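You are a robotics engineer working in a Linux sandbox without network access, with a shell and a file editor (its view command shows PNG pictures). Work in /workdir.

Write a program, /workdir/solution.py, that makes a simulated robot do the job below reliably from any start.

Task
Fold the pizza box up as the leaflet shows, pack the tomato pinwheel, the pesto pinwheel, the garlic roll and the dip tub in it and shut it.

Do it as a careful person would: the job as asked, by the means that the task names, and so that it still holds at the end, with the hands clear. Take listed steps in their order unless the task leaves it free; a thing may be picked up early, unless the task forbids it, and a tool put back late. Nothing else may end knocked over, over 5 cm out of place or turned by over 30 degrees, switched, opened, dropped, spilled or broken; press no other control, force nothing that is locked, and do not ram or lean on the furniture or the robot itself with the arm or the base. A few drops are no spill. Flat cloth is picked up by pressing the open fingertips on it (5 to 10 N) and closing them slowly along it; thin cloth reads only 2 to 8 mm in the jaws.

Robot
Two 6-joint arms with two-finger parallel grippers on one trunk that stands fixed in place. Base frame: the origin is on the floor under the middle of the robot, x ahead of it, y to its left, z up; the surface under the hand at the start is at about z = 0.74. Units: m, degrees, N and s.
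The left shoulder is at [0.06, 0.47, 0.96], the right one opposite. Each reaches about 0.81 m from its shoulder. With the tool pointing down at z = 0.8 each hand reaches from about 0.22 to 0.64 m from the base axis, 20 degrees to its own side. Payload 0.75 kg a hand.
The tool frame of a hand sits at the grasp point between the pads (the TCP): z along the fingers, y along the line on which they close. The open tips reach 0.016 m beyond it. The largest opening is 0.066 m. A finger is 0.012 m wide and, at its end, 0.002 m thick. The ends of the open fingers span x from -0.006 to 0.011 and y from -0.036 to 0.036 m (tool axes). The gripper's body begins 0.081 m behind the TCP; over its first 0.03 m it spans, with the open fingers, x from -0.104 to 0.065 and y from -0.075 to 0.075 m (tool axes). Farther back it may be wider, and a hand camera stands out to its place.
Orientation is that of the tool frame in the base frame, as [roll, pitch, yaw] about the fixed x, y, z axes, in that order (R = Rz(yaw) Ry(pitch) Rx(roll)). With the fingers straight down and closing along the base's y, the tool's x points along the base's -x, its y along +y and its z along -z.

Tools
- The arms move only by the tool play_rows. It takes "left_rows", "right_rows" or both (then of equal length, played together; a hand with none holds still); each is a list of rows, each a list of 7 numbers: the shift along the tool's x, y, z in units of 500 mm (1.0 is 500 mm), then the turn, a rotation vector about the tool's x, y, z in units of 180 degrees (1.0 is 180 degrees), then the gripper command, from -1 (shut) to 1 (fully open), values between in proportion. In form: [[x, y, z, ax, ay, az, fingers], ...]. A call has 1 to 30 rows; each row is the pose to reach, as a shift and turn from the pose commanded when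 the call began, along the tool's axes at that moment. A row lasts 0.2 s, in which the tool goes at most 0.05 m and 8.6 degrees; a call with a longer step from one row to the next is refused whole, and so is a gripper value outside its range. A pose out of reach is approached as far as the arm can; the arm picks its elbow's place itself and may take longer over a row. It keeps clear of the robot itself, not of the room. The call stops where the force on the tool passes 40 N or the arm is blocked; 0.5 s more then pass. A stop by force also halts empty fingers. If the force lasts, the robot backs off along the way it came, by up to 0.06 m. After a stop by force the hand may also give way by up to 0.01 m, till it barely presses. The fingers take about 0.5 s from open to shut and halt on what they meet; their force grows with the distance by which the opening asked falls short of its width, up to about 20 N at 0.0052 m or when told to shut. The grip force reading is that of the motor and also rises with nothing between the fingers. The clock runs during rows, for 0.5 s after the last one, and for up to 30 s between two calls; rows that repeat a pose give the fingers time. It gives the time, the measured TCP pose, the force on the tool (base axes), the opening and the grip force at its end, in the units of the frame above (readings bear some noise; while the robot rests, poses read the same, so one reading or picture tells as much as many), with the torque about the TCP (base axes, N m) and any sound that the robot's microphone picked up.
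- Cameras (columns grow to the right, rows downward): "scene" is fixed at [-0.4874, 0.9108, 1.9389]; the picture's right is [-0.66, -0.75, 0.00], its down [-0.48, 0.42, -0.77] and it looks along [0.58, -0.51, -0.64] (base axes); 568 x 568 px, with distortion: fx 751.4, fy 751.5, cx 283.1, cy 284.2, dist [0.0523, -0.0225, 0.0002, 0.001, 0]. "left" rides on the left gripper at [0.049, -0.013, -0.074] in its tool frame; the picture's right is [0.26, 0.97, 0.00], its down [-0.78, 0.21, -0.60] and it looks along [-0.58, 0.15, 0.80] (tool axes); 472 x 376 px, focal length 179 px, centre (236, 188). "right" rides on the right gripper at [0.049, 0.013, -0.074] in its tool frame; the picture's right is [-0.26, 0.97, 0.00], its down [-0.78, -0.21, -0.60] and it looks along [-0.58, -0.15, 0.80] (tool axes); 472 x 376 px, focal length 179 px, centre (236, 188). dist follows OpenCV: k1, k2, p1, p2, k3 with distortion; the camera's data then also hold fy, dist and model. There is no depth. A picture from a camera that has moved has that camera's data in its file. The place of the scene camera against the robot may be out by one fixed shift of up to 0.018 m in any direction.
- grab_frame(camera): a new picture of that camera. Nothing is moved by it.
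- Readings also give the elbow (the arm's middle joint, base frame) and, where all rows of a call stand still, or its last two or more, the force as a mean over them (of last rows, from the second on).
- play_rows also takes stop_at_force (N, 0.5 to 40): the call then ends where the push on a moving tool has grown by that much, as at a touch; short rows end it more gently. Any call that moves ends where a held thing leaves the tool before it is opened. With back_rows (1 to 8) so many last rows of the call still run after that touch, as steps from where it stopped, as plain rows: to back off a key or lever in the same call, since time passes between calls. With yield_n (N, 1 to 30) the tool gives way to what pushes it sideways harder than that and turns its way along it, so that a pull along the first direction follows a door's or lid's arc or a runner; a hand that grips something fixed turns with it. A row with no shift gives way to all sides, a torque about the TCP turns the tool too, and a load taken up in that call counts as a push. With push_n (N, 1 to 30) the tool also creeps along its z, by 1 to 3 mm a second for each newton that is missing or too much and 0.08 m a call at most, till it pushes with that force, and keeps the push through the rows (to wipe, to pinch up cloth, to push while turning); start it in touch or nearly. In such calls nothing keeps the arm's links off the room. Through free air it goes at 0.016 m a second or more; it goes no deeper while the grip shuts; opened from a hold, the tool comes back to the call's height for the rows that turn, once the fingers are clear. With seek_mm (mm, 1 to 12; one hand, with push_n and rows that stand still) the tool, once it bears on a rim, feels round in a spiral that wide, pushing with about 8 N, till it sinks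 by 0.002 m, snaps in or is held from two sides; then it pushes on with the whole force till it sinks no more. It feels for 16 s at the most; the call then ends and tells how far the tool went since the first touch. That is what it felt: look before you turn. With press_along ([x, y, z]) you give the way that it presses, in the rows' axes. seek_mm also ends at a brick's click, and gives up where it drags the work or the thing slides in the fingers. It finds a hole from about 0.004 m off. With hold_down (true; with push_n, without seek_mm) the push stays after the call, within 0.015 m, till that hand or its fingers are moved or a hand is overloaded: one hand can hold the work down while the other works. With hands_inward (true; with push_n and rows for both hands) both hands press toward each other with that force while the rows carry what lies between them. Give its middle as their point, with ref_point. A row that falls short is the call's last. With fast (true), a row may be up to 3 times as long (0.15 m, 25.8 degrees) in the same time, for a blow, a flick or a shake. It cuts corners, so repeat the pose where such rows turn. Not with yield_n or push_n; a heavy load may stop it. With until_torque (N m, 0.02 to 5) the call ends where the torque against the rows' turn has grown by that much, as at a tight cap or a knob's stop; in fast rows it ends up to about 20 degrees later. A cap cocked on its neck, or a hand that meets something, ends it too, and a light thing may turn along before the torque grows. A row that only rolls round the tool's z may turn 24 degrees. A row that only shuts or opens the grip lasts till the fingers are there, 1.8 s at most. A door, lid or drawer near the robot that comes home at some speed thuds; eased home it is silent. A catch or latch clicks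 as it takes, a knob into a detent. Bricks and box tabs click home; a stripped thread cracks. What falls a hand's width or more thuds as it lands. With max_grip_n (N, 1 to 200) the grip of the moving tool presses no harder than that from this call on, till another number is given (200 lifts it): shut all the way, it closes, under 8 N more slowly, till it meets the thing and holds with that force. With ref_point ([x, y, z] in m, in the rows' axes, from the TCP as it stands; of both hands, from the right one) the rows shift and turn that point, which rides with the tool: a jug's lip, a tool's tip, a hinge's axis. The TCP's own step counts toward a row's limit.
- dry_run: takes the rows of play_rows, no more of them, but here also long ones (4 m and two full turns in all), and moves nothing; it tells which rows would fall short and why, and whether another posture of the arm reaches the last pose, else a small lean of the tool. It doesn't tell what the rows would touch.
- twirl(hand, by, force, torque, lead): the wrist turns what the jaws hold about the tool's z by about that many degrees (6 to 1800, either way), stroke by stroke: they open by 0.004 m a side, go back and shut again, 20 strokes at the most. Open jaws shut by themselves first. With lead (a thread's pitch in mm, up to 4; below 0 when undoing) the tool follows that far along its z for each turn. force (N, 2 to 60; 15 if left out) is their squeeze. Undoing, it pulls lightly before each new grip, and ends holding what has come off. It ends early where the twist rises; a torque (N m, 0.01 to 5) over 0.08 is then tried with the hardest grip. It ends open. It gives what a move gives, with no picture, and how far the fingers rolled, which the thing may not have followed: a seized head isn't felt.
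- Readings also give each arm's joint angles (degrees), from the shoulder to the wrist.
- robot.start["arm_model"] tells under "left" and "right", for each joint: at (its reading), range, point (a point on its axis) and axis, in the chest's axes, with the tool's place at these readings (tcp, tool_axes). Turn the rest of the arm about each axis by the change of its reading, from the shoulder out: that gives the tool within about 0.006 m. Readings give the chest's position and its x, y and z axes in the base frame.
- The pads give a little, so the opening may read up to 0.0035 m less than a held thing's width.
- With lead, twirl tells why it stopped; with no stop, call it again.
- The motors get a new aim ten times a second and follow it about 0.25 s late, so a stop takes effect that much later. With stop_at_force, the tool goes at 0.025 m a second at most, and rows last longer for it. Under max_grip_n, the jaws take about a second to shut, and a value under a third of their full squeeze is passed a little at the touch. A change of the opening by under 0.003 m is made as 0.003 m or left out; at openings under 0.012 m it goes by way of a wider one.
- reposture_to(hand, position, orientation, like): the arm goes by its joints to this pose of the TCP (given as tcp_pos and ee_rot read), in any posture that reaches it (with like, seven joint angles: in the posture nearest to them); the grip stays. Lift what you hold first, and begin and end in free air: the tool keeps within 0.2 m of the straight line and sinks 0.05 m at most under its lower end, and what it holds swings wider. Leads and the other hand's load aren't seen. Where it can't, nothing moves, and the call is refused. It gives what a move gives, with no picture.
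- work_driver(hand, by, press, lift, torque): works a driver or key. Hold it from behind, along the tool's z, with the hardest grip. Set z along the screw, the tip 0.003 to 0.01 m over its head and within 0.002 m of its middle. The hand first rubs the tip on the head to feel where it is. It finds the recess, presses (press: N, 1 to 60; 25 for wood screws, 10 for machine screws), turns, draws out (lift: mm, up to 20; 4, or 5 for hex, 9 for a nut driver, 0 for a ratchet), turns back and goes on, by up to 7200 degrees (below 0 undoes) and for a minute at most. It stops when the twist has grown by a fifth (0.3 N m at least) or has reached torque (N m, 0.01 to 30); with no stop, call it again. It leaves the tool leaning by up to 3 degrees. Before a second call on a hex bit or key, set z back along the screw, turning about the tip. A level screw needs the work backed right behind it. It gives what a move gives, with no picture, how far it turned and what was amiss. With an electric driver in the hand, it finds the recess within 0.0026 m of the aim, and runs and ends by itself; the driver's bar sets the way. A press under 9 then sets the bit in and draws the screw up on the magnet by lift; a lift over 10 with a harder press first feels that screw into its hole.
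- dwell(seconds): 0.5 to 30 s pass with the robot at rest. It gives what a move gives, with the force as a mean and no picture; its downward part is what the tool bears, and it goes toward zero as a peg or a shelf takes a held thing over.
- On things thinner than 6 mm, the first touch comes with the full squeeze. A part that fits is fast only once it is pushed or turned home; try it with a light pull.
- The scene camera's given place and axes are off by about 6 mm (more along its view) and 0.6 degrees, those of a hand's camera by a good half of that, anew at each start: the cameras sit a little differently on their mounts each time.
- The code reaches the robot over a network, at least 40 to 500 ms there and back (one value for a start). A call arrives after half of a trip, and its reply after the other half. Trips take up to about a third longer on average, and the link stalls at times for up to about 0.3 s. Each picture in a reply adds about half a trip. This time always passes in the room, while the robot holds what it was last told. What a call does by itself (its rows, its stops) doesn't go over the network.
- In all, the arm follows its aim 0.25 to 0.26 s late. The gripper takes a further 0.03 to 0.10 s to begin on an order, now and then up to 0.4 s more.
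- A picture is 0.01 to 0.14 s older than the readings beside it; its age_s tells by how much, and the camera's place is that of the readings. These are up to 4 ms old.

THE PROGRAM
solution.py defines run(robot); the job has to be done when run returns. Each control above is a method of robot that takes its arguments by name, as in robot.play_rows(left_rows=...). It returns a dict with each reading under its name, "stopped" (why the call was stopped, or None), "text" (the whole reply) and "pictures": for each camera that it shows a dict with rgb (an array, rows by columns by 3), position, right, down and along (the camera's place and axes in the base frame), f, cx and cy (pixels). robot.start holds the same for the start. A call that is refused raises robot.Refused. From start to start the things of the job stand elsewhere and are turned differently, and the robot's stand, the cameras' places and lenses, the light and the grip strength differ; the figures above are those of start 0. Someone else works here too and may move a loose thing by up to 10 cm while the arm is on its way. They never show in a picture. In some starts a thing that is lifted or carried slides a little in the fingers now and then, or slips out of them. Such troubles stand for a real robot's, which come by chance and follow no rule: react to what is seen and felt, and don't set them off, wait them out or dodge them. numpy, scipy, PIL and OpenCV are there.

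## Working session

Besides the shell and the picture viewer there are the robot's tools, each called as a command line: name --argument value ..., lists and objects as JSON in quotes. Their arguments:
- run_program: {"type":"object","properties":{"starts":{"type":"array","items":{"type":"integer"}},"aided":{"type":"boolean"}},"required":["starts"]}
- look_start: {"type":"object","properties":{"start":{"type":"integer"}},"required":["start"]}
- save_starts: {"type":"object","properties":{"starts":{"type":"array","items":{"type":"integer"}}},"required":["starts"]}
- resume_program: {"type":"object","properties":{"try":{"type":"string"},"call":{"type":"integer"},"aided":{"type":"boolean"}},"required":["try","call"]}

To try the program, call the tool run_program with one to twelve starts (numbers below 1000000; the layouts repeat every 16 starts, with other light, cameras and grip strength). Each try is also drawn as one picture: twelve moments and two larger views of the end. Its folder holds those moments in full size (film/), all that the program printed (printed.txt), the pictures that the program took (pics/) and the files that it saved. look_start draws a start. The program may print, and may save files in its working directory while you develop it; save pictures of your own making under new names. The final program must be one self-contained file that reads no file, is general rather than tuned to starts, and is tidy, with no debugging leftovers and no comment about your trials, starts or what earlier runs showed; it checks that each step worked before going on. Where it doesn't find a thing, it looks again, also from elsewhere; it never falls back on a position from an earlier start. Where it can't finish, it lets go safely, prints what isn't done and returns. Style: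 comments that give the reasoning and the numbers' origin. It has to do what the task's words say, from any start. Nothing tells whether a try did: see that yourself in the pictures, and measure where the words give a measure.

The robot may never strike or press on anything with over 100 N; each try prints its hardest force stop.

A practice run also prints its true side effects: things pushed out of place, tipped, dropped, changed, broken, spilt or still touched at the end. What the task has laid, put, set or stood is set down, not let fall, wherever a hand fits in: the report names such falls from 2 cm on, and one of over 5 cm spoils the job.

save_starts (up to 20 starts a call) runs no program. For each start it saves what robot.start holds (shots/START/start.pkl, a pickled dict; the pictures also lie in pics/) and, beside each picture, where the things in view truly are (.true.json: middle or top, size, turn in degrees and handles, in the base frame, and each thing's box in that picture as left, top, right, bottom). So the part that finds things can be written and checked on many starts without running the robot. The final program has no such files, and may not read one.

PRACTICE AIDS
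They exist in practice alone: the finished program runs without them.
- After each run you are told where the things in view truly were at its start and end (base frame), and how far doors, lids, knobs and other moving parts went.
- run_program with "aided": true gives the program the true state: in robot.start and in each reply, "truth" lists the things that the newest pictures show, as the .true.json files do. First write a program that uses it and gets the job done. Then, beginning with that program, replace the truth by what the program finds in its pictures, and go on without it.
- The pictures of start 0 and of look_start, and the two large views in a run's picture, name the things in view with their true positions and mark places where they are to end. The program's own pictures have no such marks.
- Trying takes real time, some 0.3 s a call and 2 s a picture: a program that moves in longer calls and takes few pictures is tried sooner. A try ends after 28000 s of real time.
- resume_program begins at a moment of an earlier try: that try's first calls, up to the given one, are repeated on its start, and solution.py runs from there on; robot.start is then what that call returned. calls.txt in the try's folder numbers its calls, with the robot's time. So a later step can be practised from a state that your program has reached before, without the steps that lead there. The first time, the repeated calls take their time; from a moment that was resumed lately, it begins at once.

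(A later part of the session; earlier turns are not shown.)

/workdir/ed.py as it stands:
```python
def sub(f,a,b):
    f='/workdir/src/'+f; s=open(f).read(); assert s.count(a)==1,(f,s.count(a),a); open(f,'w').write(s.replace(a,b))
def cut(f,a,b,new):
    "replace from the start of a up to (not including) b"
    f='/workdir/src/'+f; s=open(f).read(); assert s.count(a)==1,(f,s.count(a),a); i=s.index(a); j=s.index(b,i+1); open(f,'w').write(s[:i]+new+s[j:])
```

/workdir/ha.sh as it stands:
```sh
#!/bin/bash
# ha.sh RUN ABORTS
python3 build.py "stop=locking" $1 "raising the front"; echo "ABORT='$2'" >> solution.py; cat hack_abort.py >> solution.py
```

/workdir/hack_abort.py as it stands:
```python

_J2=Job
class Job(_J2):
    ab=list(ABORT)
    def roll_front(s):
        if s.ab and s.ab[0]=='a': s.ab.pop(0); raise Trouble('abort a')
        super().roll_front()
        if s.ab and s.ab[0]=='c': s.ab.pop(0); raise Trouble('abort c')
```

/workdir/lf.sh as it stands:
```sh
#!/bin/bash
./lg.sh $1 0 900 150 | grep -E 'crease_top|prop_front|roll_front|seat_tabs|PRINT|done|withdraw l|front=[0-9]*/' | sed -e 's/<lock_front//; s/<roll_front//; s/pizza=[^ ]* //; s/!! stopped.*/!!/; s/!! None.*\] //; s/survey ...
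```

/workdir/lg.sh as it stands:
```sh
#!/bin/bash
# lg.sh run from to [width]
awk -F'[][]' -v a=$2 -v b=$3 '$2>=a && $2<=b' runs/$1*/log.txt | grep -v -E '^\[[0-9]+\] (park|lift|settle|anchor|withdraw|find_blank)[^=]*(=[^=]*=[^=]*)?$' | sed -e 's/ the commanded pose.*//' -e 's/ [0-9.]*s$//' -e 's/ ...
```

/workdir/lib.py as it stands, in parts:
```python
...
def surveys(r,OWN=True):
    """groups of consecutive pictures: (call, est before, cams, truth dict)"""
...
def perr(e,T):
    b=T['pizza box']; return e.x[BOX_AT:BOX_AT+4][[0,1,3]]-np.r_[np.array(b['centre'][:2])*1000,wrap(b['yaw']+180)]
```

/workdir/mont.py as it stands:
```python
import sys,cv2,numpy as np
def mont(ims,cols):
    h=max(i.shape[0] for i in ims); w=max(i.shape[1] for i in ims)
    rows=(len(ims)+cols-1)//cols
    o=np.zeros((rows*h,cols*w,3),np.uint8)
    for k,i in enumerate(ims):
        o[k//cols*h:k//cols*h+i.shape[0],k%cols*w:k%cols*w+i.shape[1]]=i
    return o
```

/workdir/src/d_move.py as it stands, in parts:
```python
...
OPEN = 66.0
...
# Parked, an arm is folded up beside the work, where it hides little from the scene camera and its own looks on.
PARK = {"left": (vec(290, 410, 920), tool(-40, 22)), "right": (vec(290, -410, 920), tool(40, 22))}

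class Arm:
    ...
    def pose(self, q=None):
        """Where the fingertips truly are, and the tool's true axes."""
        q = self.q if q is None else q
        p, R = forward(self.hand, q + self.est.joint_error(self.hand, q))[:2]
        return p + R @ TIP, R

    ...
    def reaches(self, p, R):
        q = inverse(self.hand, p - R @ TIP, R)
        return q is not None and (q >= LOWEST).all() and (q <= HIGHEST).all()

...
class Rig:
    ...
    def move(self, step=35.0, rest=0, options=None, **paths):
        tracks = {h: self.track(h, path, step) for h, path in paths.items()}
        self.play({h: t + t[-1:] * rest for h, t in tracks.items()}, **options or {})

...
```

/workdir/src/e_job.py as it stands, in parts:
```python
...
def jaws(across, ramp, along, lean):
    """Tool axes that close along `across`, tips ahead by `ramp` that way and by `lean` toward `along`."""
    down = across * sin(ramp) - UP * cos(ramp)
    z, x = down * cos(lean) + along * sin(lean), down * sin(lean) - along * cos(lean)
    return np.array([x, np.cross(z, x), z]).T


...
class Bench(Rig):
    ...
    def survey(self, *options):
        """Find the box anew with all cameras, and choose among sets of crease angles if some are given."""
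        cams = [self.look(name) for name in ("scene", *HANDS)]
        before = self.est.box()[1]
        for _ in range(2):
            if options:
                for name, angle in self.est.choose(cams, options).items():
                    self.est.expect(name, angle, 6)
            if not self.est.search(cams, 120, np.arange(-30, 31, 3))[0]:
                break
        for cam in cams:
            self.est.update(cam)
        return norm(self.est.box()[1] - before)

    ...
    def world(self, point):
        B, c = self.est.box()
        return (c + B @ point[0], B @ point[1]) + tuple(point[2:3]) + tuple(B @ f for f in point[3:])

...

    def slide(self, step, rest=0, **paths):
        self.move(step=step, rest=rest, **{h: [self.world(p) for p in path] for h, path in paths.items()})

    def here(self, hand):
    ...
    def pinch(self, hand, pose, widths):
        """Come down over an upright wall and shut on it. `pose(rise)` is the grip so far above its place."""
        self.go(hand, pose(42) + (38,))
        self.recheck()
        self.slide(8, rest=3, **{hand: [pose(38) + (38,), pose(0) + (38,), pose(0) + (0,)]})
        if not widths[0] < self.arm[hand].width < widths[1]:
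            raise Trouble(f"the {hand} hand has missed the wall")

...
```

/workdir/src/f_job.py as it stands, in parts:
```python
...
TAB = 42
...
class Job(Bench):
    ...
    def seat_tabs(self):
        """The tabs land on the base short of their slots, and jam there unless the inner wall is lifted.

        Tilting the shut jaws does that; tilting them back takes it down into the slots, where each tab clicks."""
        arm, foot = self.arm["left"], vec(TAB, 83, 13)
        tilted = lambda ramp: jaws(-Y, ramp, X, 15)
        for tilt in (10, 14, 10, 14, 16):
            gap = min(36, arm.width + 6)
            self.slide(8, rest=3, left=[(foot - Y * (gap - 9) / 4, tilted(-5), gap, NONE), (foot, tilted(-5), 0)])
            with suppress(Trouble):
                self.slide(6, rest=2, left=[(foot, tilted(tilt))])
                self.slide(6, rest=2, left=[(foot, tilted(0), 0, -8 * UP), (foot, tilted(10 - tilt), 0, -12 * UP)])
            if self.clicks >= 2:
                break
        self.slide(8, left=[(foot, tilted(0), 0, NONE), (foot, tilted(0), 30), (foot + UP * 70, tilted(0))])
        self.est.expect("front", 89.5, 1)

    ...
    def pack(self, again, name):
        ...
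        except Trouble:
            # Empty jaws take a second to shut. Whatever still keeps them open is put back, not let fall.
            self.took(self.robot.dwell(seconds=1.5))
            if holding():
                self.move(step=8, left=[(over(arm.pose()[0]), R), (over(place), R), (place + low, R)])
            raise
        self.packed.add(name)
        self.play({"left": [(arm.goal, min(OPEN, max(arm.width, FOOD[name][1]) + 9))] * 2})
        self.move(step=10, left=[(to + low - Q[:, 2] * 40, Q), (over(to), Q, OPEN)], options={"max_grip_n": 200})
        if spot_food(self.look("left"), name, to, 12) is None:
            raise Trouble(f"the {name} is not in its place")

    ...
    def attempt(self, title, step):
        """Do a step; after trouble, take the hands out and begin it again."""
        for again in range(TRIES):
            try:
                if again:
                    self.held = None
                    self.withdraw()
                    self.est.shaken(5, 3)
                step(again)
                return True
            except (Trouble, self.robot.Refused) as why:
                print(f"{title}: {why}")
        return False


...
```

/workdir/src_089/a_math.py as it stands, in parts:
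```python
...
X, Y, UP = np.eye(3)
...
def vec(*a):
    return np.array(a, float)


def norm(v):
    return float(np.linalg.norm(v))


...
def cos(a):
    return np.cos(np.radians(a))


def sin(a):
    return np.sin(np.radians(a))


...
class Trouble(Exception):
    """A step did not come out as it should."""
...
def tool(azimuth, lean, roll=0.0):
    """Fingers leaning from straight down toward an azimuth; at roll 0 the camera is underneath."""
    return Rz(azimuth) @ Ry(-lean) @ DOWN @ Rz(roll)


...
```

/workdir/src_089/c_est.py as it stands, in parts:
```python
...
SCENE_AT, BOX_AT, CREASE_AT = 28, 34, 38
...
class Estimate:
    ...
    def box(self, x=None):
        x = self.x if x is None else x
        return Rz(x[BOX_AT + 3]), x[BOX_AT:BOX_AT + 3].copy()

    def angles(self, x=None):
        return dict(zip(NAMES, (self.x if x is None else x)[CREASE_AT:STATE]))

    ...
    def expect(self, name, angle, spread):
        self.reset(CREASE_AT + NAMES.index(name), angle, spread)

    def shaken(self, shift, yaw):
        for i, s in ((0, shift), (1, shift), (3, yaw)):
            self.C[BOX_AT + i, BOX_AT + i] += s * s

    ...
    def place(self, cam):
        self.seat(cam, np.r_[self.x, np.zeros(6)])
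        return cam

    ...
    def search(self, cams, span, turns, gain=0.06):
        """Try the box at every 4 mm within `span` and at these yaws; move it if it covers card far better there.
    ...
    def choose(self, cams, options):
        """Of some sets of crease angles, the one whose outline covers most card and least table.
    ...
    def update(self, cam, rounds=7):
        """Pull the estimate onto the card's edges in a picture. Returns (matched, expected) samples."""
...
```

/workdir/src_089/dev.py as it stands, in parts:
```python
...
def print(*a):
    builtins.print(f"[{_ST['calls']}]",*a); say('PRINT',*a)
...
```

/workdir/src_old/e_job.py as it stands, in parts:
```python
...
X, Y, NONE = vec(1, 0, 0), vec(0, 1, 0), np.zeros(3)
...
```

```bash
cd /workdir && cat t25.py; cat lib.py; cat src/dev.py; cat ed.py; ./lg.sh 097_start3006 425 452 210
```

```text
from lib import *
import re,multiprocessing as mp
def scores(est,cams,options):
    sc=np.zeros((len(options),len(cams)))
    for k,option in enumerate(options):
        panels = fold({**est.angles(), **option}, *est.box())
        outlines = [RIMS[name] @ R.T + t for name, (R, t) in panels.items()]
        for j,cam in enumerate(cams):
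            covered = np.zeros(cam.card.shape, np.uint8)
            for P in outlines: cv2.fillPoly(covered, [np.clip(cam.project(P) * 4, -40000, 40000).astype(np.int32)], 1, shift=2)
            at=next(iter(option)); R, t = est.panels()[at]; pixel = norm(R @ RIMS[at].mean(0) + t - cam.p) / cam.f[0]
            rim = np.ones((2 * round(2.5 / pixel) + 1,) * 2)
            sc[k,j]=pixel ** 2 * (np.sum(cam.card[cv2.dilate(covered, rim) > 0] > 0)- np.sum(cam.card[cv2.erode(covered, rim) > 0] < 0))
    return sc
ORIG=Camera.hide_fingers
def ALT(self,tips,R,gap):
    m=np.zeros(self.card.shape,np.uint8)
    for side in (1, -1):
        corners = self.project((FINGER + Y * gap / 2) * vec(1, side, 1) @ R.T + tips)
        cv2.fillConvexPoly(m, cv2.convexHull(corners.astype(np.int32)), 1)
    self.card[(m > 0) & ((self.card < 0) | (self.light < 62))] = 0
def one(r):
    lines=[(int(m[1]),m[2]) for l in open(rundir(r)+'/log.txt') if (m:=re.match(r'\[(\d+)\] (.*)',l))]
    out={}
    for own in (False,True):
        Camera.hide_fingers=ALT if own else ORIG
        for c,est,cams,T in surveys(r,True):
            if len(cams)<3: continue
            cams=cams[:3]; prev=[l for k,l in lines if k<c and not l.startswith((' ','OFFSET','=='))]; nxt=[l for k,l in lines if k>=c and l.startswith('== done')]
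            if not prev or not nxt and 'seat_tabs' not in prev[-1]: continue
            p=prev[-1]; title=nxt[0][8:].split(' t ')[0] if nxt else ''; A=est.angles()
            if p.startswith('seat_tabs'):
                kind='front_stands'; O=[dict(zip(FRONT,s)) for s in [(89.5,85,94),(42, 0, 0), (52, 30, 10), (52, 55, 25), (52, 45, 50), (52, 32, 70)]]; good=[o['front']>80 for o in O]
            elif p.startswith(('lift<crease','park<lid_flap')) and 'crease' in ' '.join(prev[-4:]) or p.startswith('raise_front') and len(prev)>2 and prev[-2].startswith('raise_front'):
                n={'the far side':'far','the near side':'near','raising the front wall':'front'}.get(title,title[4:]); kind=n
                if n not in NAMES: continue
                O=[{n:a} for a in (A[n],*range(0,101,10))]; least={'far':62,'near':62,'front':25,'flap':37}.get(n,79); good=[o[n]>=least for o in O]
                if n in T and T[n]['now']<least: continue
            elif p.startswith(('tuck','lift<shut','shut')) and A['lid']>50 and T['lid']['now']>88:
                kind='shut:'+p.split()[0]; st=((88,91),(85,80),(88,68),(52,52),(52,25),(30,5),(8,0),(12,60),(12,110)); O=[{'back':b,'lid':l} for b,l in st]; good=[b+l>174 for b,l in st]; est.expect('flap',88,1)
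            elif p.startswith('raise_lid') and T['back']['now']>70 and T['lid']['now']<25:
                kind='lid up'; st=((90,10),(88,91),(85,80),(88,68),(52,52),(52,25),(30,5),(8,0),(12,60),(12,110)); O=[{'back':b,'lid':l} for b,l in st]; good=[k==0 for k in range(len(st))]
            else: continue
            S=scores(est,cams,O); s=S.sum(1); s[0]+=500; good=np.array(good)
            w=np.flatnonzero(~good)[s[~good].argmax()]; g=np.flatnonzero(good)[s[good].argmax()]
            out.setdefault((kind,r,c),[]).append((s[g]-s[w],np.round(S[g]-S[w])))
    return out
if __name__=='__main__':
    R=[d.split('/')[-1] for p in sys.argv[1:] for d in sorted(glob.glob(f'runs/{p}*'))]
    D={}
    for o in mp.Pool(2).map(one,R): D.update(o)
    pickle.dump(D,open('t25.pkl','wb'))
    for kind in sorted({k[0] for k in D}):
        K=[k for k in D if k[0]==kind and len(D[k])==2]
        for j in (0,1): print(kind,len(K),'own' if j else 'old',np.sort([D[k][j][0] for k in K]).round()[[0,1,2,3,len(K)//2]] if len(K)>3 else [D[k][j][0] for k in K],'worst',(w:=min(K,key=lambda k:D[k][j][0]))[1:],D[w][j][1])
import glob,pickle,sys,json
_g=glob
for _f in sorted(_g.glob('/workdir/src/[a-y]_*.py')): exec(compile(open(_f).read(),_f,'exec'))
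from mont import mont
np.set_printoptions(precision=1, suppress=True, linewidth=220)
def rundir(r): return sorted(_g.glob(f'/workdir/runs/{r}*'))[0]
def load(r): return pickle.load(open(rundir(r)+'/log.pkl','rb'))
def camof(e):
    (name,p),=e['pictures'].items(); p=dict(p); p['rgb']=cv2.imdecode(e['jpg'],1)
    est=Estimate(); est.x=e['x'].copy(); est.C=e['C'].copy()
    return est,est.place(Camera(name,p,e['arm'][name][3] if name in HANDS else None))
SHORT={'right side':'near','left side':'far','right front ear':'near front ear','left front ear':'far front ear','right back ear':'near back ear','left back ear':'far back ear','front wall':'front','wall top':'top','inner wall':'inner','back wall':'back','lid':'lid','lid flap':'flap','right lid wing':'near wing','left lid wing':'far wing'}
def surveys(r,OWN=True):
    """groups of consecutive pictures: (call, est before, cams, truth dict)"""
    L=load(r); T={}; out=[]; grp=[]
    for e in L+[{}]:
        if 'jpg' not in e and grp:
            est=camof(grp[0])[0]; cams=[]
            for g in grp:
                c=est.place(camof(g)[1]); cams.append(c)
                for h in HANDS:
                    if h==c.name:
                        if OWN: a=Arm.__new__(Arm); a.hand,a.est,a.q=h,est,g['arm'][h][3]; c.hide_fingers(*a.pose(),g[h+'_grip_width']*1000 if h+'_grip_width' in g else g['arm'][h][4])
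                    else: c.hide_arm(balls(h,g['arm'][h][3],g[h+'_grip_width']*1000 if h+'_grip_width' in g else 66))
            out.append((grp[0]['call'],est,cams,dict(T))); grp=[]
        for t in e.get('truth',[]) or []:
            n=t['name'].replace('pizza box ',''); T[SHORT.get(n,n)]=t
        if 'jpg' in e: grp.append(e)
    return out
def perr(e,T):
    b=T['pizza box']; return e.x[BOX_AT:BOX_AT+4][[0,1,3]]-np.r_[np.array(b['centre'][:2])*1000,wrap(b['yaw']+180)]
# ---- dev helpers
import pickle, base64, time, traceback, zlib, inspect, builtins
np.set_printoptions(precision=1, suppress=True, linewidth=220)
_LOG=[]; _TXT=open('log.txt','w'); _ST={'calls':0,'truth':{}, 'ck':{}, 'last':{}}
SHORT={'right side':'near','left side':'far','right front ear':'near front ear','left front ear':'far front ear','right back ear':'near back ear','left back ear':'far back ear','front wall':'front','wall top':'top','inner wall':'inner','back wall':'back','lid':'lid','lid flap':'flap','right lid wing':'near wing','left lid wing':'far wing'}
ABBR={'near front ear':'nfe','far front ear':'ffe','near back ear':'nbe','far back ear':'fbe','near wing':'nw','far wing':'fw'}
def say(*a):
    builtins.print(f"[{_ST['calls']}]",*[round(float(x),1) if isinstance(x,(float,np.floating)) else x for x in a],file=_TXT,flush=True)
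def print(*a):
    builtins.print(f"[{_ST['calls']}]",*a); say('PRINT',*a)
def changes():
    T,L,o=_ST['truth'],_ST['last'],[]
    for n,t in T.items():
        if n in NAMES and 'now' in t:
            if abs(t['now']-L.get(n,0))>2.5: L[n]=t['now']; o.append(f"{ABBR.get(n,n)}={t['now']:.0f}")
        elif n=='pizza box' or n in FOOD:
            p=np.r_[np.array(t['centre'])*1000,wrap(t.get('yaw',0)+180)*(n=='pizza box')]
            if abs(p-L.get(n,0)).max()>3: L[n]=p; o.append(f"{n[:5]}={np.round(p).astype(int).tolist()}".replace(' ',''))
    return ' '.join(o)
class Spy:
    def __init__(s,r):
        s.r=r; s.start=r.start; s.Refused=r.Refused; s.note(r.start)
    def note(s,d):
        for t in d.get('truth',[]) or []:
            n=t['name'].replace('pizza box ',''); t=dict(t); t['call']=_ST['calls']; _ST['truth'][SHORT.get(n,n)]=t
    def __getattr__(s,n):
        def f(**k):
            d=getattr(s.r,n)(**k); _ST['calls']+=1; s.note(d)
            e={a:b for a,b in d.items() if a not in('pictures','text')}; e['fn']=n; e['call']=_ST['calls']
            e['pictures']={c:{a:b for a,b in p.items() if a!='rgb'} for c,p in d.get('pictures',{}).items()}
            rig=_ST.get('rig')
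            if rig: e['x']=rig.est.x.copy(); e['arm']={h:(a.goal.copy(),a.way.copy(),a.sent,a.q.copy(),a.gap) for h,a in rig.arm.items()}
            if n=='grab_frame' and rig: e['C']=rig.est.C.astype(np.float64); e['jpg']=cv2.imencode('.png',d['pictures'][k['camera']]['rgb'])[1]
            _LOG.append(e)
            ex=[l for l in d.get('text','').split('\n') if l and not l.startswith(('left','right','time','chest','taken','stops so far'))]
            fr=[]; f_=inspect.currentframe().f_back
            while f_ and f_.f_code.co_name not in('attempt','run'):
                if f_.f_code.co_name not in('play','move','slide','travel','go','look','<listcomp>','<lambda>'): fr.append(f_.f_code.co_name)
                f_=f_.f_back
            ch=changes(); hands=[h for h in HANDS if h+'_rows' in k]
            if n!='grab_frame' or ch: say('<'.join(fr[:2]),*[f"{h[0]}{len(k[h+'_rows'])} w={d[h+'_grip_width']*1000:.1f} F={norm(d[h+'_force']):.0f}" for h in hands],ch,*(['!!',d.get('stopped'),ex] if d.get('stopped') or ex else []),d.get('heard') or '')
            return d
        return f
def cmp(rig):
    e=rig.est; T=_ST['truth']; A=e.angles()
    d=e.x[BOX_AT:BOX_AT+4][[0,1,3]]
    if 'pizza box' not in T: return f'est {d} '+' '.join(f'{ABBR.get(n,n)}={a:.0f}' for n,a in A.items() if abs(a)>2)
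    b=T['pizza box']; t=np.r_[np.array(b['centre'][:2])*1000,wrap(b['yaw']+180)]
    return f'est {d} err {d-t} '+' '.join(f"{ABBR.get(n,n)}={A[n]:.0f}/{T[n]['now']:.0f}" for n in NAMES if n in T and 'now' in T[n] and abs(A[n]-T[n]['now'])>3)
def checkpoint(rig,name):
    _ST['ck'][name]=(_ST['calls'],pickle.dumps({k:v for k,v in vars(rig).items() if k not in('arm','est','robot','reply','shape')}|{'arm':{h:{k:v for k,v in vars(a).items() if k!='est'} for h,a in rig.arm.items()},'est':vars(rig.est)}))
    T=_ST['truth']
    say('== done',name,'t',rig.reply.get('time'),' '.join(f"{ABBR.get(n,n)}={T[n]['now']:.0f}" for n in NAMES if n in T and abs(T[n].get('now',0))>2))
def restore(rig):
    _ST['calls']=RESUME[0]; S=pickle.loads(zlib.decompress(base64.b64decode(RESUME[1])))
    vars(rig.est).update(S.pop('est'))
    for h,a in S.pop('arm').items(): vars(rig.arm[h]).update({'adrift':False}|a)
    vars(rig).update(S); rig.reply=rig.robot.start
class Halt(BaseException): pass
_Job=Job
class Job(_Job):
    def __init__(s,robot):
        super().__init__(robot); _ST['rig']=s
        if RESUME: restore(s)
    def steps(s):
        L=list(super().steps())
        return L[[t for t,_ in L].index(RESUME[2])+1:] if RESUME else L
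    def attempt(s,title,step):
        ok=super().attempt(title,step)
        if ok: checkpoint(s,title)
        if STOP and STOP in title: raise Halt
        return ok
    def survey(s,*o):
        t=time.process_time(); r=super().survey(*o); say('   survey',cmp(s),f'{time.process_time()-t:.1f}s'); return r
    def find_blank(s,again):
        super().find_blank(again); say('   found',cmp(s),s.est.x[:34])
    def see_food(s,cam,name,*a):
        p=super().see_food(cam,name,*a); T=_ST['truth'].get(name)
        say('   food',name,p,'err',None if p is None or not T else p[:2]-np.array(T['centre'][:2])*1000); return p
_run=run
def run(robot):
    try: _run(Spy(robot))
    except Halt: pass
    except Exception: say('\n'.join(l for l in traceback.format_exc().split('\n') if not l.strip().startswith(('~','^')))[-1200:]); builtins.print('CRASH')
    finally: pickle.dump(_LOG,open('log.pkl','wb')); pickle.dump(_ST['ck'],open('ck.pkl','wb'))
def sub(f,a,b):
    f='/workdir/src/'+f; s=open(f).read(); assert s.count(a)==1,(f,s.count(a),a); open(f,'w').write(s.replace(a,b))
def cut(f,a,b,new):
    "replace from the start of a up to (not including) b"
    f='/workdir/src/'+f; s=open(f).read(); assert s.count(a)==1,(f,s.count(a),a); i=s.index(a); j=s.index(b,i+1); open(f,'w').write(s[:i]+new+s[j:])
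[425] lid_flap r16 w=65.9 F=6  
[428]    survey est [424.5  52.2 -14.1] err [-3.5 -0.8 -0.1] fw=92/97
[429] get_under<lid_flap r12 w=65.9 F=6  
[430] pin<lid_flap l7 w=0.0 F=9  
[431] pin<lid_flap l9 w=0.0 F=15 pizza=[428,54,755,-14] flap=11 
[432] crease<lid_flap l15 w=0.0 F=19 r15 w=65.9 F=8 flap=90 
[433] settle<crease r2 w=65.9 F=8 flap=95 
[434] crease<lid_flap l9 w=0.0 F=20 r9 w=65.9 F=9 flap=120 
[436] PRINT the flap: FUZZ settle<crease<lid_flap 2/2
[438] withdraw l13 w=20.0 F=4 pizza=[432,80,741,-14] flap=66 
[445]    survey est [423.   56.6 -14. ] err [ -9.  -23.4  -0. ] flap=101/66 fw=92/97
[445] == done the flap t 977.4 front=89 top=87 inner=92 back=8 flap=66 far=90 ffe=90 fbe=91 fw=97 near=89 nfe=90 nbe=92 nw=97
[450]    survey est [422.9  57.2 -14. ] err [ -9.1 -22.8  -0. ] flap=101/66 fw=92/97
[451] seek_food<pack l12 w=65.7 F=8  
[452]    food tomato pinwheel [375. 230. 752.] err [-4.  1.]
```

```bash
cd /workdir && cat > t33.py <<'EOF'
from lib import *
import multiprocessing as mp
def old(est,cams,options):
    for _ in range(2):
        if options:
            for name, angle in est.choose(cams, options).items(): est.expect(name, angle, 6)
        if not est.search(cams, 120, np.arange(-30, 31, 3))[0]: break
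    for cam in cams: est.update(cam)
def mk(gain):
  def new(est,cams,options):
    for _ in range(4):
        last=est.box()[1]
        if options:
            for name, angle in est.choose(cams, options).items(): est.expect(name, angle, 6)
        if not est.search(cams, 120, np.arange(-30, 31, 3),gain)[0]:
            for cam in cams: est.update(cam)
            if norm(est.box()[1]-last)<6: break
            est.shaken(8,3)
  return new
def job(a):
    r,=a; out=[]; rng=np.random.default_rng(1)
    S=surveys(r)
    for c,est,cams,T in S:
        if len(cams)!=3 or 'pizza box' not in T or c<100: continue
        if r.endswith('3006') and r.startswith('097'):
            if c>445 or c<440: continue
            shifts=[vec(0,0)]
        else:
            if rng.random()>0.2: continue
            a=rng.uniform(0,360); shifts=[25*vec(cos(a),sin(a))]
        A=est.angles()
        name=max(('flap','far wing','near wing','front','near','far'),key=lambda n:(A[n]>20 and A[n]<85, ) )
        if r.endswith('3006'): name='flap'
        O=[{name:a} for a in (A[name],*range(0,101,10))]
        for sh in shifts:
            res=[]
            for f,s in ((old,(0,0)),(old,(14,4)),(mk(0.06),(14,4)),(mk(0.03),(14,4))):
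                e=deepcopy(est); e.x[BOX_AT:BOX_AT+2]+=sh; e.shaken(5,3); e.shaken(*s)
                cs=[e.place(deepcopy(k)) for k in cams]; f(e,cs,O)
                res.append((norm(perr(e,T)[:2]),abs(e.angles()[name]-T[name]['now'])))
            out.append((r,c,name,res))
    return out
if __name__=='__main__':
    R=['097_start3006']+[d.split('/')[-1] for d in sorted(glob.glob('runs/090*'))]
    O=sum(mp.Pool(2).map(job,[(r,) for r in R]),[])
    print(O[0][:3],np.round(O[0][3]).tolist())
    E=np.array([o[3] for o in O]); print(len(E)); print('pos>8',(E[...,0]>8).sum(0),'ang>15',(E[...,1]>15).sum(0),'median',np.median(E,0).T)
    for o in O:
        if o[3][2][0]>8 or o[3][3][0]>8: print(o[:3],np.round(o[3]).astype(int).tolist())
EOF
nproc; time python3 t33.py
```

```text
2
('097_start3006', 443, 'flap') [[4.0, 10.0], [4.0, 10.0], [5.0, 5.0], [5.0, 5.0]]
27
pos>8 [4 4 4 4] ang>15 [3 3 1 1] median [[4.7 4.7 4.7 4.7]
 [2.1 2.  1.7 1.7]]
('090_start1202', 371, 'flap') [[14, 39], [14, 39], [28, 39], [16, 39]]
('090_start1211', 118, 'near') [[8, 16], [8, 16], [8, 0], [8, 0]]
('090_start1211', 230, 'flap') [[8, 0], [8, 0], [8, 0], [8, 0]]
('090_start1211', 385, 'flap') [[13, 4], [13, 4], [13, 4], [13, 4]]
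real	1m39.163s
user	2m22.004s
sys	0m35.229s
```

```bash
cd /workdir && cat > e1.py <<'EOF'
from ed import *
sub('d_move.py','''tool(-40, 22)), "right": (vec(290, -410, 920), tool(40, 22))}''','''tool(-68, 22)), "right": (vec(290, -410, 920), tool(68, 22))}''')
sub('d_move.py','''            with suppress(Trouble):
                self.move(step=10, options={"max_grip_n": 200},
                          **{hand: [(p, R, gap, NONE)] + [(to, R) for to in way if arm.reaches(to, R)]})
''','''            with suppress(Trouble):
                self.move(step=10, **{hand: [(p, R, gap, NONE)] + [(to, R) for to in way if arm.reaches(to, R)]})
''')
sub('e_job.py','''    def slide(self, step, rest=0, **paths):
        self.move(step=step, rest=rest, **{h: [self.world(p) for p in path] for h, path in paths.items()})
''','''    def slide(self, step, rest=0, options=None, **paths):
        self.move(step, rest, options, **{h: [self.world(p) for p in path] for h, path in paths.items()})
''')
sub('e_job.py','''        self.slide(8, rest=3, **{hand: [pose(38) + (38,), pose(0) + (38,), pose(0) + (0,)]})
''','''        # Card takes the full grip, whatever limit the food has left behind.
        self.slide(8, 3, {"max_grip_n": 200}, **{hand: [pose(38) + (38,), pose(0) + (38,), pose(0) + (0,)]})
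''')
sub('f_job.py',''', (over(to), Q, OPEN)], options={"max_grip_n": 200})''',''', (over(to), Q, OPEN)])''')
cut('e_job.py','''        for _ in range(2):
            if options:''','''        return norm(self.est.box()[1] - before)''','''        # The choice holds only for the right place, so it is made again till the box stays put.
        for _ in range(4):
            last = self.est.box()[1]
            if options:
                for name, angle in self.est.choose(cams, options).items():
                    self.est.expect(name, angle, 6)
            if self.est.search(cams, 120, np.arange(-30, 31, 3))[0]:
                continue
            for cam in cams:
                self.est.update(cam)
            if norm(self.est.box()[1] - last) < 8:
                break
            self.est.shaken(8, 3)
''')
sub('f_job.py','''                    self.est.shaken(5, 3)
                step(again)''','''                    self.est.shaken(12, 4)
                step(again)''')
EOF
python3 e1.py; ./lf.sh 097_start3000 90
```

```text
[21] PRINT finding the blank: FUZZ find_blank<find_blank 2/10
[68] == done finding the blank t 159.9 
[124] == done the far side t 256.6 far=76
[144] PRINT the near side: FUZZ crease<sweep_side<near_side 14/17
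[146] withdraw l12 w=20.0 F=5 near=43 
[182] == done the near side t 380.5 far=75 near=76 nfe=-6 nbe=-6
[201] == done the near back ear t 436.5 far=84 near=75 nfe=-6 nbe=93
[215] == done the far back ear t 481.1 far=76 fbe=93 near=75 nfe=-6 nbe=93
[227] PRINT the near front ear: FUZZ turn_ear<front_ear 2/11
[251] == done the near front ear t 560.3 far=84 fbe=93 near=76 nfe=82 nbe=93
[259] PRINT the far front ear: FUZZ turn_ear<front_ear 16/18
[284] == done the far front ear t 640.9 far=85 ffe=84 fbe=93 near=76 nfe=82 nbe=93
[287] PRINT raising the front wall: FUZZ raise_front 18/18
[316] == done raising the front wall t 711.0 front=40 far=88 ffe=85 fbe=93 near=74 nfe=82 nbe=93
[322] crease_top l5 w=66.0 F=8  
[323] crease_top l30 w=65.8 F=11 front=76 ffe=89 
[324] crease_top l14 w=65.8 F=17 near=84 nfe=114 front=91 top=72 inner=12 ffe=111 
[325] roll_front l8 w=46.7 F=10 near=90 nfe=93 top=93 inner=26 ffe=92 
[326] roll_front l4 w=31.0 F=14 nfe=90 front=88 top=96 inner=50 
[327] seat_tabs l10 w=8.8 F=17 top=70 inner=110 
[327] PRINT locking the front wall: FUZZ seat_tabs 10/10
[329] withdraw l14 w=28.8 F=5 near=79 nfe=83 front=51 top=51 inner=57 ffe=88 
[348] prop_front l22 w=65.8 F=7  
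[349] prop_front l17 w=66.0 F=15 nfe=114 front=90 top=40 inner=49 
[350] roll_front l13 w=49.0 F=29 near=83 nfe=103 top=26 inner=76 far=89 ffe=112 
[351] roll_front l5 w=51.0 F=19 near=78 nfe=82 front=60 top=43 inner=58 ffe=88 
[352] roll_front l6 w=48.5 F=26 nfe=85 front=64 top=19 inner=83 
[353] roll_front l4 w=45.0 F=11 nfe=96 front=74 top=2 inner=100 
[354] seat_tabs l10 w=44.5 F=23 near=90 nfe=88 front=70 top=18 inner=103 
[355] seat_tabs l8 w=44.5 F=14 front=59 top=15 
[356] seat_tabs l7 w=44.5 F=18 nfe=94 front=65 ffe=94 
[357] seat_tabs l9 w=44.5 F=22 nfe=88 front=70 top=18 ffe=88 
[358] seat_tabs l9 w=44.7 F=13 near=86 nfe=85 front=56 top=14 
[359] seat_tabs l9 w=44.5 F=18 near=92 nfe=101 front=70 top=18 far=91 ffe=100 
[360] seat_tabs l9 w=44.5 F=21 nfe=93 ffe=89 
[361] seat_tabs l8 w=44.7 F=14 near=87 nfe=86 front=59 top=15 
[362] seat_tabs l7 w=44.5 F=18 near=90 nfe=95 front=65 top=18 ffe=93 
[363] seat_tabs l9 w=44.5 F=22 nfe=88 front=69 ffe=88 
[364] seat_tabs l9 w=44.7 F=9 near=85 nfe=84 front=58 top=13 
[365] seat_tabs l9 w=44.5 F=17 near=91 nfe=98 front=68 top=19 ffe=97 
[366] seat_tabs l9 w=44.5 F=8 nfe=91 ffe=88 
[367] seat_tabs l9 w=44.7 F=10 near=85 nfe=84 front=55 top=13 
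[368] seat_tabs l10 w=44.7 F=21 near=92 nfe=103 front=71 top=18 ffe=101 
[369] seat_tabs l13 w=44.5 F=1 nfe=88 back=5 front=64 ffe=88 !!
[369] PRINT locking the front wall: stopped in row 13 (left hand): the arm was blocked;
[371] withdraw l14 w=64.0 F=5 near=76 nfe=83 front=52 top=23 inner=58 
[378]     front=48/51 top=55/23 inner=25/58 far=90/77
[382]     front=47/51 top=55/23 inner=25/58 far=90/77
[388]     front=47/51 top=54/23 inner=25/58 ffe=84/87
[389] prop_front l22 w=64.0 F=7  
[390] prop_front l17 w=64.3 F=13 nfe=102 front=90 inner=53 ffe=90 
[391] roll_front l13 w=49.3 F=30 nfe=99 top=12 inner=79 ffe=114 
[392] roll_front l5 w=51.7 F=12 near=80 nfe=88 front=81 top=30 inner=70 ffe=89 
[393] roll_front l6 w=46.0 F=12 near=87 front=85 top=48 inner=83 
[394] roll_front l4 w=31.0 F=15 front=88 top=58 inner=90 
[395] seat_tabs l10 w=8.5 F=18 top=67 inner=113 
[396] seat_tabs l8 w=10.7 F=17 top=58 inner=119 
[397] seat_tabs l7 w=8.3 F=20 top=72 inner=108 
[398] seat_tabs l6 w=8.5 F=10 
[399] seat_tabs l9 w=12.7 F=17 top=58 inner=118 
[400] seat_tabs l9 w=8.8 F=16 top=74 inner=106 
[401] seat_tabs l6 w=8.8 F=12  
[402] seat_tabs l8 w=9.7 F=20 top=62 inner=117 
[403] seat_tabs l7 w=8.5 F=16 top=71 inner=109 
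[404] seat_tabs l6 w=8.5 F=15 top=68 inner=112 
[405] seat_tabs l9 w=12.3 F=19 top=59 inner=117 
[406] seat_tabs l9 w=9.0 F=17 top=71 inner=109 
[407] seat_tabs l6 w=8.8 F=18 top=69 
[408] seat_tabs l9 w=14.0 F=18 top=58 inner=116 
[409] seat_tabs l10 w=9.2 F=17 top=71 inner=109 
[410] seat_tabs l13 w=30.2 F=4 near=76 nfe=82 front=52 top=34 inner=69 
[413] PRINT locking the front wall: the front wall has sprung back
[431] prop_front l22 w=66.0 F=8  
[432] prop_front l17 w=66.0 F=13 nfe=108 front=90 top=24 inner=61 ffe=90 
[433] roll_front l13 w=50.5 F=28 near=80 nfe=101 top=13 inner=84 ffe=129 
[434] roll_front l5 w=52.0 F=13 nfe=88 front=80 top=29 inner=76 ffe=89 
[435] roll_front l6 w=46.7 F=12 near=86 front=85 top=43 inner=86 
[436] roll_front l4 w=29.5 F=15 front=88 top=52 inner=98 
[437] seat_tabs l10 w=8.5 F=18 top=62 inner=118 
[438] seat_tabs l8 w=10.5 F=16 top=58 
[439] seat_tabs l7 w=8.3 F=22 top=71 inner=109 
[440] seat_tabs l6 w=8.5 F=9 top=68 inner=112 
[441] seat_tabs l9 w=11.8 F=19 top=59 inner=118 
[442] seat_tabs l9 w=9.0 F=18 top=70 inner=110 
[443] seat_tabs l6 w=9.0 F=19 top=67 inner=113 
[444] seat_tabs l8 w=9.5 F=20 top=61 inner=118 
[445] seat_tabs l7 w=8.5 F=16 top=69 inner=111 
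[446] seat_tabs l6 w=8.5 F=8  
[447] seat_tabs l9 w=12.0 F=18 top=59 inner=118 
[448] seat_tabs l9 w=9.0 F=16 top=70 inner=110 
```

```bash
cd /workdir && for r in 090_start1209 090_start1202 090_start1211 097_start3001; do echo $r; ./lg.sh $r 0 900 130 | grep -E 'crease_top|prop_front|roll_front|seat_tabs' | sed -e 's/pizza=[^ ]* //' | head -14; done; grep -l "sprung back\|haven't clicked" runs/0[6-9]*/log.txt runs/0[6-9]*/printed.txt | sed 's/\/[a-z]*.txt//' | sort -u
```

```text
090_start1209
[199] crease_top<lock_front l5 w=66.0 F=8  
[200] crease_top<lock_front l30 w=65.8 F=9 nfe=86 front=79 ffe=89 
[201] crease_top<lock_front l14 w=66.0 F=13 near=88 nfe=103 inner=11 top=82 front=91 ffe=95 
[202] roll_front<lock_front l8 w=46.8 F=19 nfe=93 inner=16 top=98 ffe=91 
[203] roll_front<lock_front l4 w=29.6 F=4 inner=46 !! stopped in row 4 (left hand): the held thing left the
[206] seat_tabs<lock_front l10 w=22.8 F=17 inner=64 top=96 
[207] seat_tabs<lock_front l8 w=10.8 F=9 inner=109 top=70 
[208] seat_tabs<lock_front l7 w=9.4 F=25  
[209] seat_tabs<lock_front l6 w=8.8 F=9 inner=101 top=79 !! None ['heard: click, click'] click, click
[210] seat_tabs<lock_front l9 w=13.0 F=16  
[211] seat_tabs<lock_front l9 w=9.2 F=14  
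[212] seat_tabs<lock_front l13 w=30.0 F=5  
090_start1202
[188] crease_top<lock_front l5 w=66.0 F=9  
[189] crease_top<lock_front l30 w=65.6 F=10 front=78 ffe=89 
[190] crease_top<lock_front l14 w=66.0 F=13 near=88 front=91 nfe=104 top=81 inner=11 ffe=96 
[191] roll_front<lock_front l8 w=46.4 F=19 nfe=94 top=96 inner=17 ffe=90 
[192] roll_front<lock_front l4 w=30.4 F=3 inner=46 !! stopped in row 4 (left hand): the held thing left the
[195] seat_tabs<lock_front l10 w=8.8 F=11 top=70 inner=110 
[196] seat_tabs<lock_front l8 w=11.2 F=15 top=67 
[197] seat_tabs<lock_front l7 w=8.4 F=24 top=81 inner=100 !! None ['heard: click, click'] click, click
[198] seat_tabs<lock_front l13 w=30.4 F=5  
090_start1211
[198] crease_top<lock_front l5 w=65.8 F=8  
[199] crease_top<lock_front l30 w=65.8 F=8 nfe=86 front=79 ffe=89 
[200] crease_top<lock_front l14 w=65.8 F=16 near=85 nfe=114 front=91 top=72 inner=12 ffe=106 
[201] roll_front<lock_front l8 w=45.5 F=20 near=92 nfe=98 top=93 inner=16 ffe=90 
[202] roll_front<lock_front l5 w=52.8 F=8 near=88 nfe=89 front=87 top=79 inner=8 
[203] roll_front<lock_front l6 w=44.8 F=17 nfe=92 front=90 top=97 inner=16 
[204] roll_front<lock_front l4 w=31.8 F=1 inner=43 !! stopped in row 4 (left hand): the held thing left the tool;
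[207] seat_tabs<lock_front l10 w=8.4 F=10 top=69 inner=111 
[208] seat_tabs<lock_front l8 w=10.5 F=11 top=64 inner=114 
[209] seat_tabs<lock_front l7 w=8.4 F=24 top=79 inner=101 
[210] seat_tabs<lock_front l6 w=8.4 F=10 !! None ['heard: click, click'] click, click
[211] seat_tabs<lock_front l9 w=10.9 F=16  
[212] seat_tabs<lock_front l9 w=9.1 F=16 top=82 inner=98 
[213] seat_tabs<lock_front l13 w=29.7 F=5  
097_start3001
runs/078_start1106
runs/083_start1210
runs/085_start1210
runs/097_start3000
```

```bash
cd /workdir && cat > e2.py <<'EOF'
from ed import *
cut('f_job.py','''        for tilt in (10, 14, 10, 14, 16):''','''            if self.clicks >= 2:
                break
        self.slide(8, left=[(foot, tilted(0), 0, NONE)''','''        for tilt, force in ((10, 12), (14, 12), (10, 16), (14, 20), (16, 24)):
            gap = min(36, arm.width + 6)
            # Let go now, the wall would spring back; so a stop only ends the round.
            with suppress(Trouble):
                self.slide(8, rest=3, left=[(foot - Y * (gap - 9) / 4, tilted(-5), gap, NONE), (foot, tilted(-5), 0)])
                self.slide(6, rest=2, left=[(foot, tilted(tilt))])
                self.slide(6, rest=2, left=[(foot, tilted(0), 0, -8 * UP), (foot, tilted(10 - tilt), 0, -force * UP)])
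''')
EOF
python3 e2.py; cat >> hack_abort.py <<'EOF'
    def seat_tabs(s):
        if s.ab and s.ab[0]=='d':
            s.ab.pop(0); foot=vec(TAB,83,13); R=jaws(-Y,-5,X,15); gap=min(36,s.arm['left'].width+6)
            s.slide(8, rest=3, left=[(foot - Y * (gap - 9) / 4, R, gap, NONE), (foot, R, 0)]); raise Trouble('abort d')
        super().seat_tabs()
EOF
./ha.sh 097_start3000 d; ls runs | grep 097_start3000
```

```text
resume runs/097_start3000 316 raising the front wall
097_start3000
```

resume_program --try "097_start3000" --call 316 --aided true

```text
start 3000: the program ran to its end; ended at 827 s after 56 calls; force stops 0; side effects: none; picture: runs/098_start3000/film.png
truly, at the start (base frame, m): pizza box middle [0.45, -0.045, 0.741], turned 150.0 degrees; tomato pinwheel middle [0.393, 0.277, 0.764], turned -64.0 degrees; pizza box inside top [0.449, -0.047, 0.743], turned 150.0 degrees; pesto pinwheel middle [0.457, 0.337, 0.764], turned 66.0 degrees; garlic roll middle [0.513, 0.269, 0.767], turned -94.0 degrees; dip tub middle [0.575, 0.329, 0.767], turned -94.0 degrees; pizza box right side middle [0.358, 0.009, 0.741], turned to 0.0 degrees (shut 90.0, open 0.0); pizza box right back ear middle [0.302, -0.087, 0.741], turned to 0.0 degrees (shut 90.0, open 0.0); pizza box right front ear middle [0.415, 0.106, 0.741], turned to -0.0 degrees (shut 90.0, open 0.0); pizza box back wall middle [0.393, -0.142, 0.741], turned to -0.0 degrees (shut 90.0, open 0.0); pizza box right lid wing middle [0.255, -0.187, 0.741], turned to 0.0 degrees (shut 90.0, open 0.0); serving board middle [0.483, 0.303, 0.746], turned -94.0 degrees; pizza box front wall middle [0.507, 0.051, 0.741], turned to -0.0 degrees (shut 90.0, open 0.0); pizza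 box lid middle [0.34, -0.233, 0.741], turned to 0.0 degrees (shut 90.0, open 0.0); pizza box wall top middle [0.521, 0.076, 0.741], turned to -0.0 degrees (shut 90.0, open 0.0); pizza box inner wall middle [0.535, 0.1, 0.741], turned to -0.0 degrees (shut 90.0, open 0.0)
truly, at the end (base frame, m): pizza box middle [0.418, -0.025, 0.742], turned -179.0 degrees; tomato pinwheel middle [0.393, 0.277, 0.764], turned -64.0 degrees; pizza box inside top [0.418, -0.026, 0.743], turned -179.0 degrees; pesto pinwheel middle [0.457, 0.337, 0.764], turned 66.0 degrees; garlic roll middle [0.513, 0.269, 0.767], turned -94.0 degrees; dip tub middle [0.575, 0.329, 0.767], turned -94.0 degrees; pizza box right side middle [0.336, -0.026, 0.767], turned to 89.3 degrees (shut 90.0, open 0.0); pizza box wall top middle [0.417, 0.059, 0.792], turned to 90.3 degrees (shut 90.0, open 0.0); pizza box inner wall middle [0.417, 0.055, 0.767], turned to 88.9 degrees (shut 90.0, open 0.0); pizza box front wall middle [0.417, 0.062, 0.767], turned to 89.4 degrees (shut 90.0, open 0.0); pizza box right back ear middle [0.366, -0.108, 0.767], turned to 92.6 degrees (shut 90.0, open 0.0); pizza box left side middle [0.5, -0.023, 0.767], turned to 89.6 degrees (shut 90.0, open 0.0); pizza box left back ear middle [0.473, -0.105, 0.767], turned to 92.7 degrees (shut 90.0, open 0.0); pizza box back wall middle [0.42, -0.136, 0.742], turned to -0.2 degrees (shut 90.0, open 0.0); pizza box lid flap middle [0.424, -0.345, 0.742], turned to 0.0 degrees (shut 90.0, open 0.0); pizza box right lid wing middle [0.326, -0.248, 0.742], turned to 0.5 degrees (shut 90.0, open 0.0)
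truly, parts that move: pizza box right side turns from 90 (shut) to 0 (open) degrees: 0 at the start, -2.5 to 143.6 on the way, 89.3 at the end; pizza box right back ear turns from 90 (shut) to 0 (open) degrees: 0 at the start, -19.1 to 172 on the way, 92.6 at the end; pizza box right front ear turns from 90 (shut) to 0 (open) degrees: -0 at the start, -19.2 to 157 on the way, 89.6 at the end; pizza box back wall turns from 90 (shut) to 0 (open) degrees: -0 at the start, -1 to 3.6 on the way, -0.2 at the end; pizza box right lid wing turns from 90 (shut) to 0 (open) degrees: 0 at the start, 0 to 0.6 on the way, 0.5 at the end; pizza box front wall turns from 90 (shut) to 0 (open) degrees: -0 at the start, -0 to 91.6 on the way, 89.4 at the end; pizza box lid turns from 90 (shut) to 0 (open) degrees: 0 at the start, -0.1 to 0.2 on the way, 0 at the end; pizza box wall top turns from 90 (shut) to 0 (open) degrees: -0 at the start, -0 to 97.7 on the way, 90.3 at the end
[333] locking the front wall: abort d
```

```bash
cd /workdir && ./lf.sh 098 60
```

```text
[322] crease_top l5 w=66.0 F=9  
[323] crease_top l30 w=65.8 F=9 ffe=89 inner=3 top=4 front=75 nfe=85 
[324] crease_top l14 w=65.8 F=17 ffe=111 inner=12 top=73 front=91 near=85 nfe=114 
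[325] roll_front l8 w=45.5 F=25 ffe=99 inner=25 top=84 near=91 nfe=101 
[326] roll_front l5 w=52.7 F=12 ffe=89 inner=16 top=75 front=85 near=86 nfe=89 
[327] roll_front l6 w=44.5 F=1 inner=22 top=97 front=89 near=90 !!
[330] roll_front l4 w=28.5 F=12 inner=50 !!
[333] seat_tabs l10 w=8.5 F=9 inner=110 top=70 
[333] PRINT locking the front wall: abort d
[334] withdraw l13 w=28.5 F=4 inner=53 top=54 front=51 near=80 nfe=83 
[340]     front=57/51 top=41/54 inner=7/53 far=91/78 near=74/79 nfe=80/83
[344]     front=58/51 top=41/54 inner=7/53 far=91/78 near=74/79 nfe=80/83
[350]     front=58/51 top=41/54 inner=7/53 ffe=83/87 near=74/78 nfe=80/83
[351] prop_front l20 w=66.0 F=8  
[352] prop_front l17 w=66.0 F=15 ffe=90 inner=45 top=43 front=90 nfe=115 
[353] roll_front l13 w=49.0 F=28 ffe=127 inner=70 top=30 near=83 nfe=106 
[354] roll_front l5 w=52.5 F=13 ffe=89 inner=61 top=49 front=78 nfe=89 
[355] roll_front l6 w=46.2 F=13 inner=68 top=61 front=85 near=87 
[356] roll_front l4 w=31.0 F=15 inner=78 top=73 front=88 
[357] seat_tabs<seat_tabs l10 w=8.5 F=7 inner=111 top=69 front=90 
[358] seat_tabs<seat_tabs l8 w=10.5 F=16 inner=116 top=62 
[359] seat_tabs<seat_tabs l7 w=8.3 F=20 inner=104 top=76 
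[360] seat_tabs<seat_tabs l6 w=8.5 F=10 inner=101 top=80 click, click
[361] seat_tabs<seat_tabs l9 w=13.8 F=22 
[362] seat_tabs<seat_tabs l9 w=9.0 F=21  
[363] seat_tabs<seat_tabs l13 w=30.0 F=5  
[366]     front=84/90 top=83/79 inner=94/100 ffe=84/90 near=74/89 nfe=80/90
[372] == done locking the front wall t 827.4 front=89 top=90 inner=89 far=90 ffe=90 fbe=93 near=89 n
```

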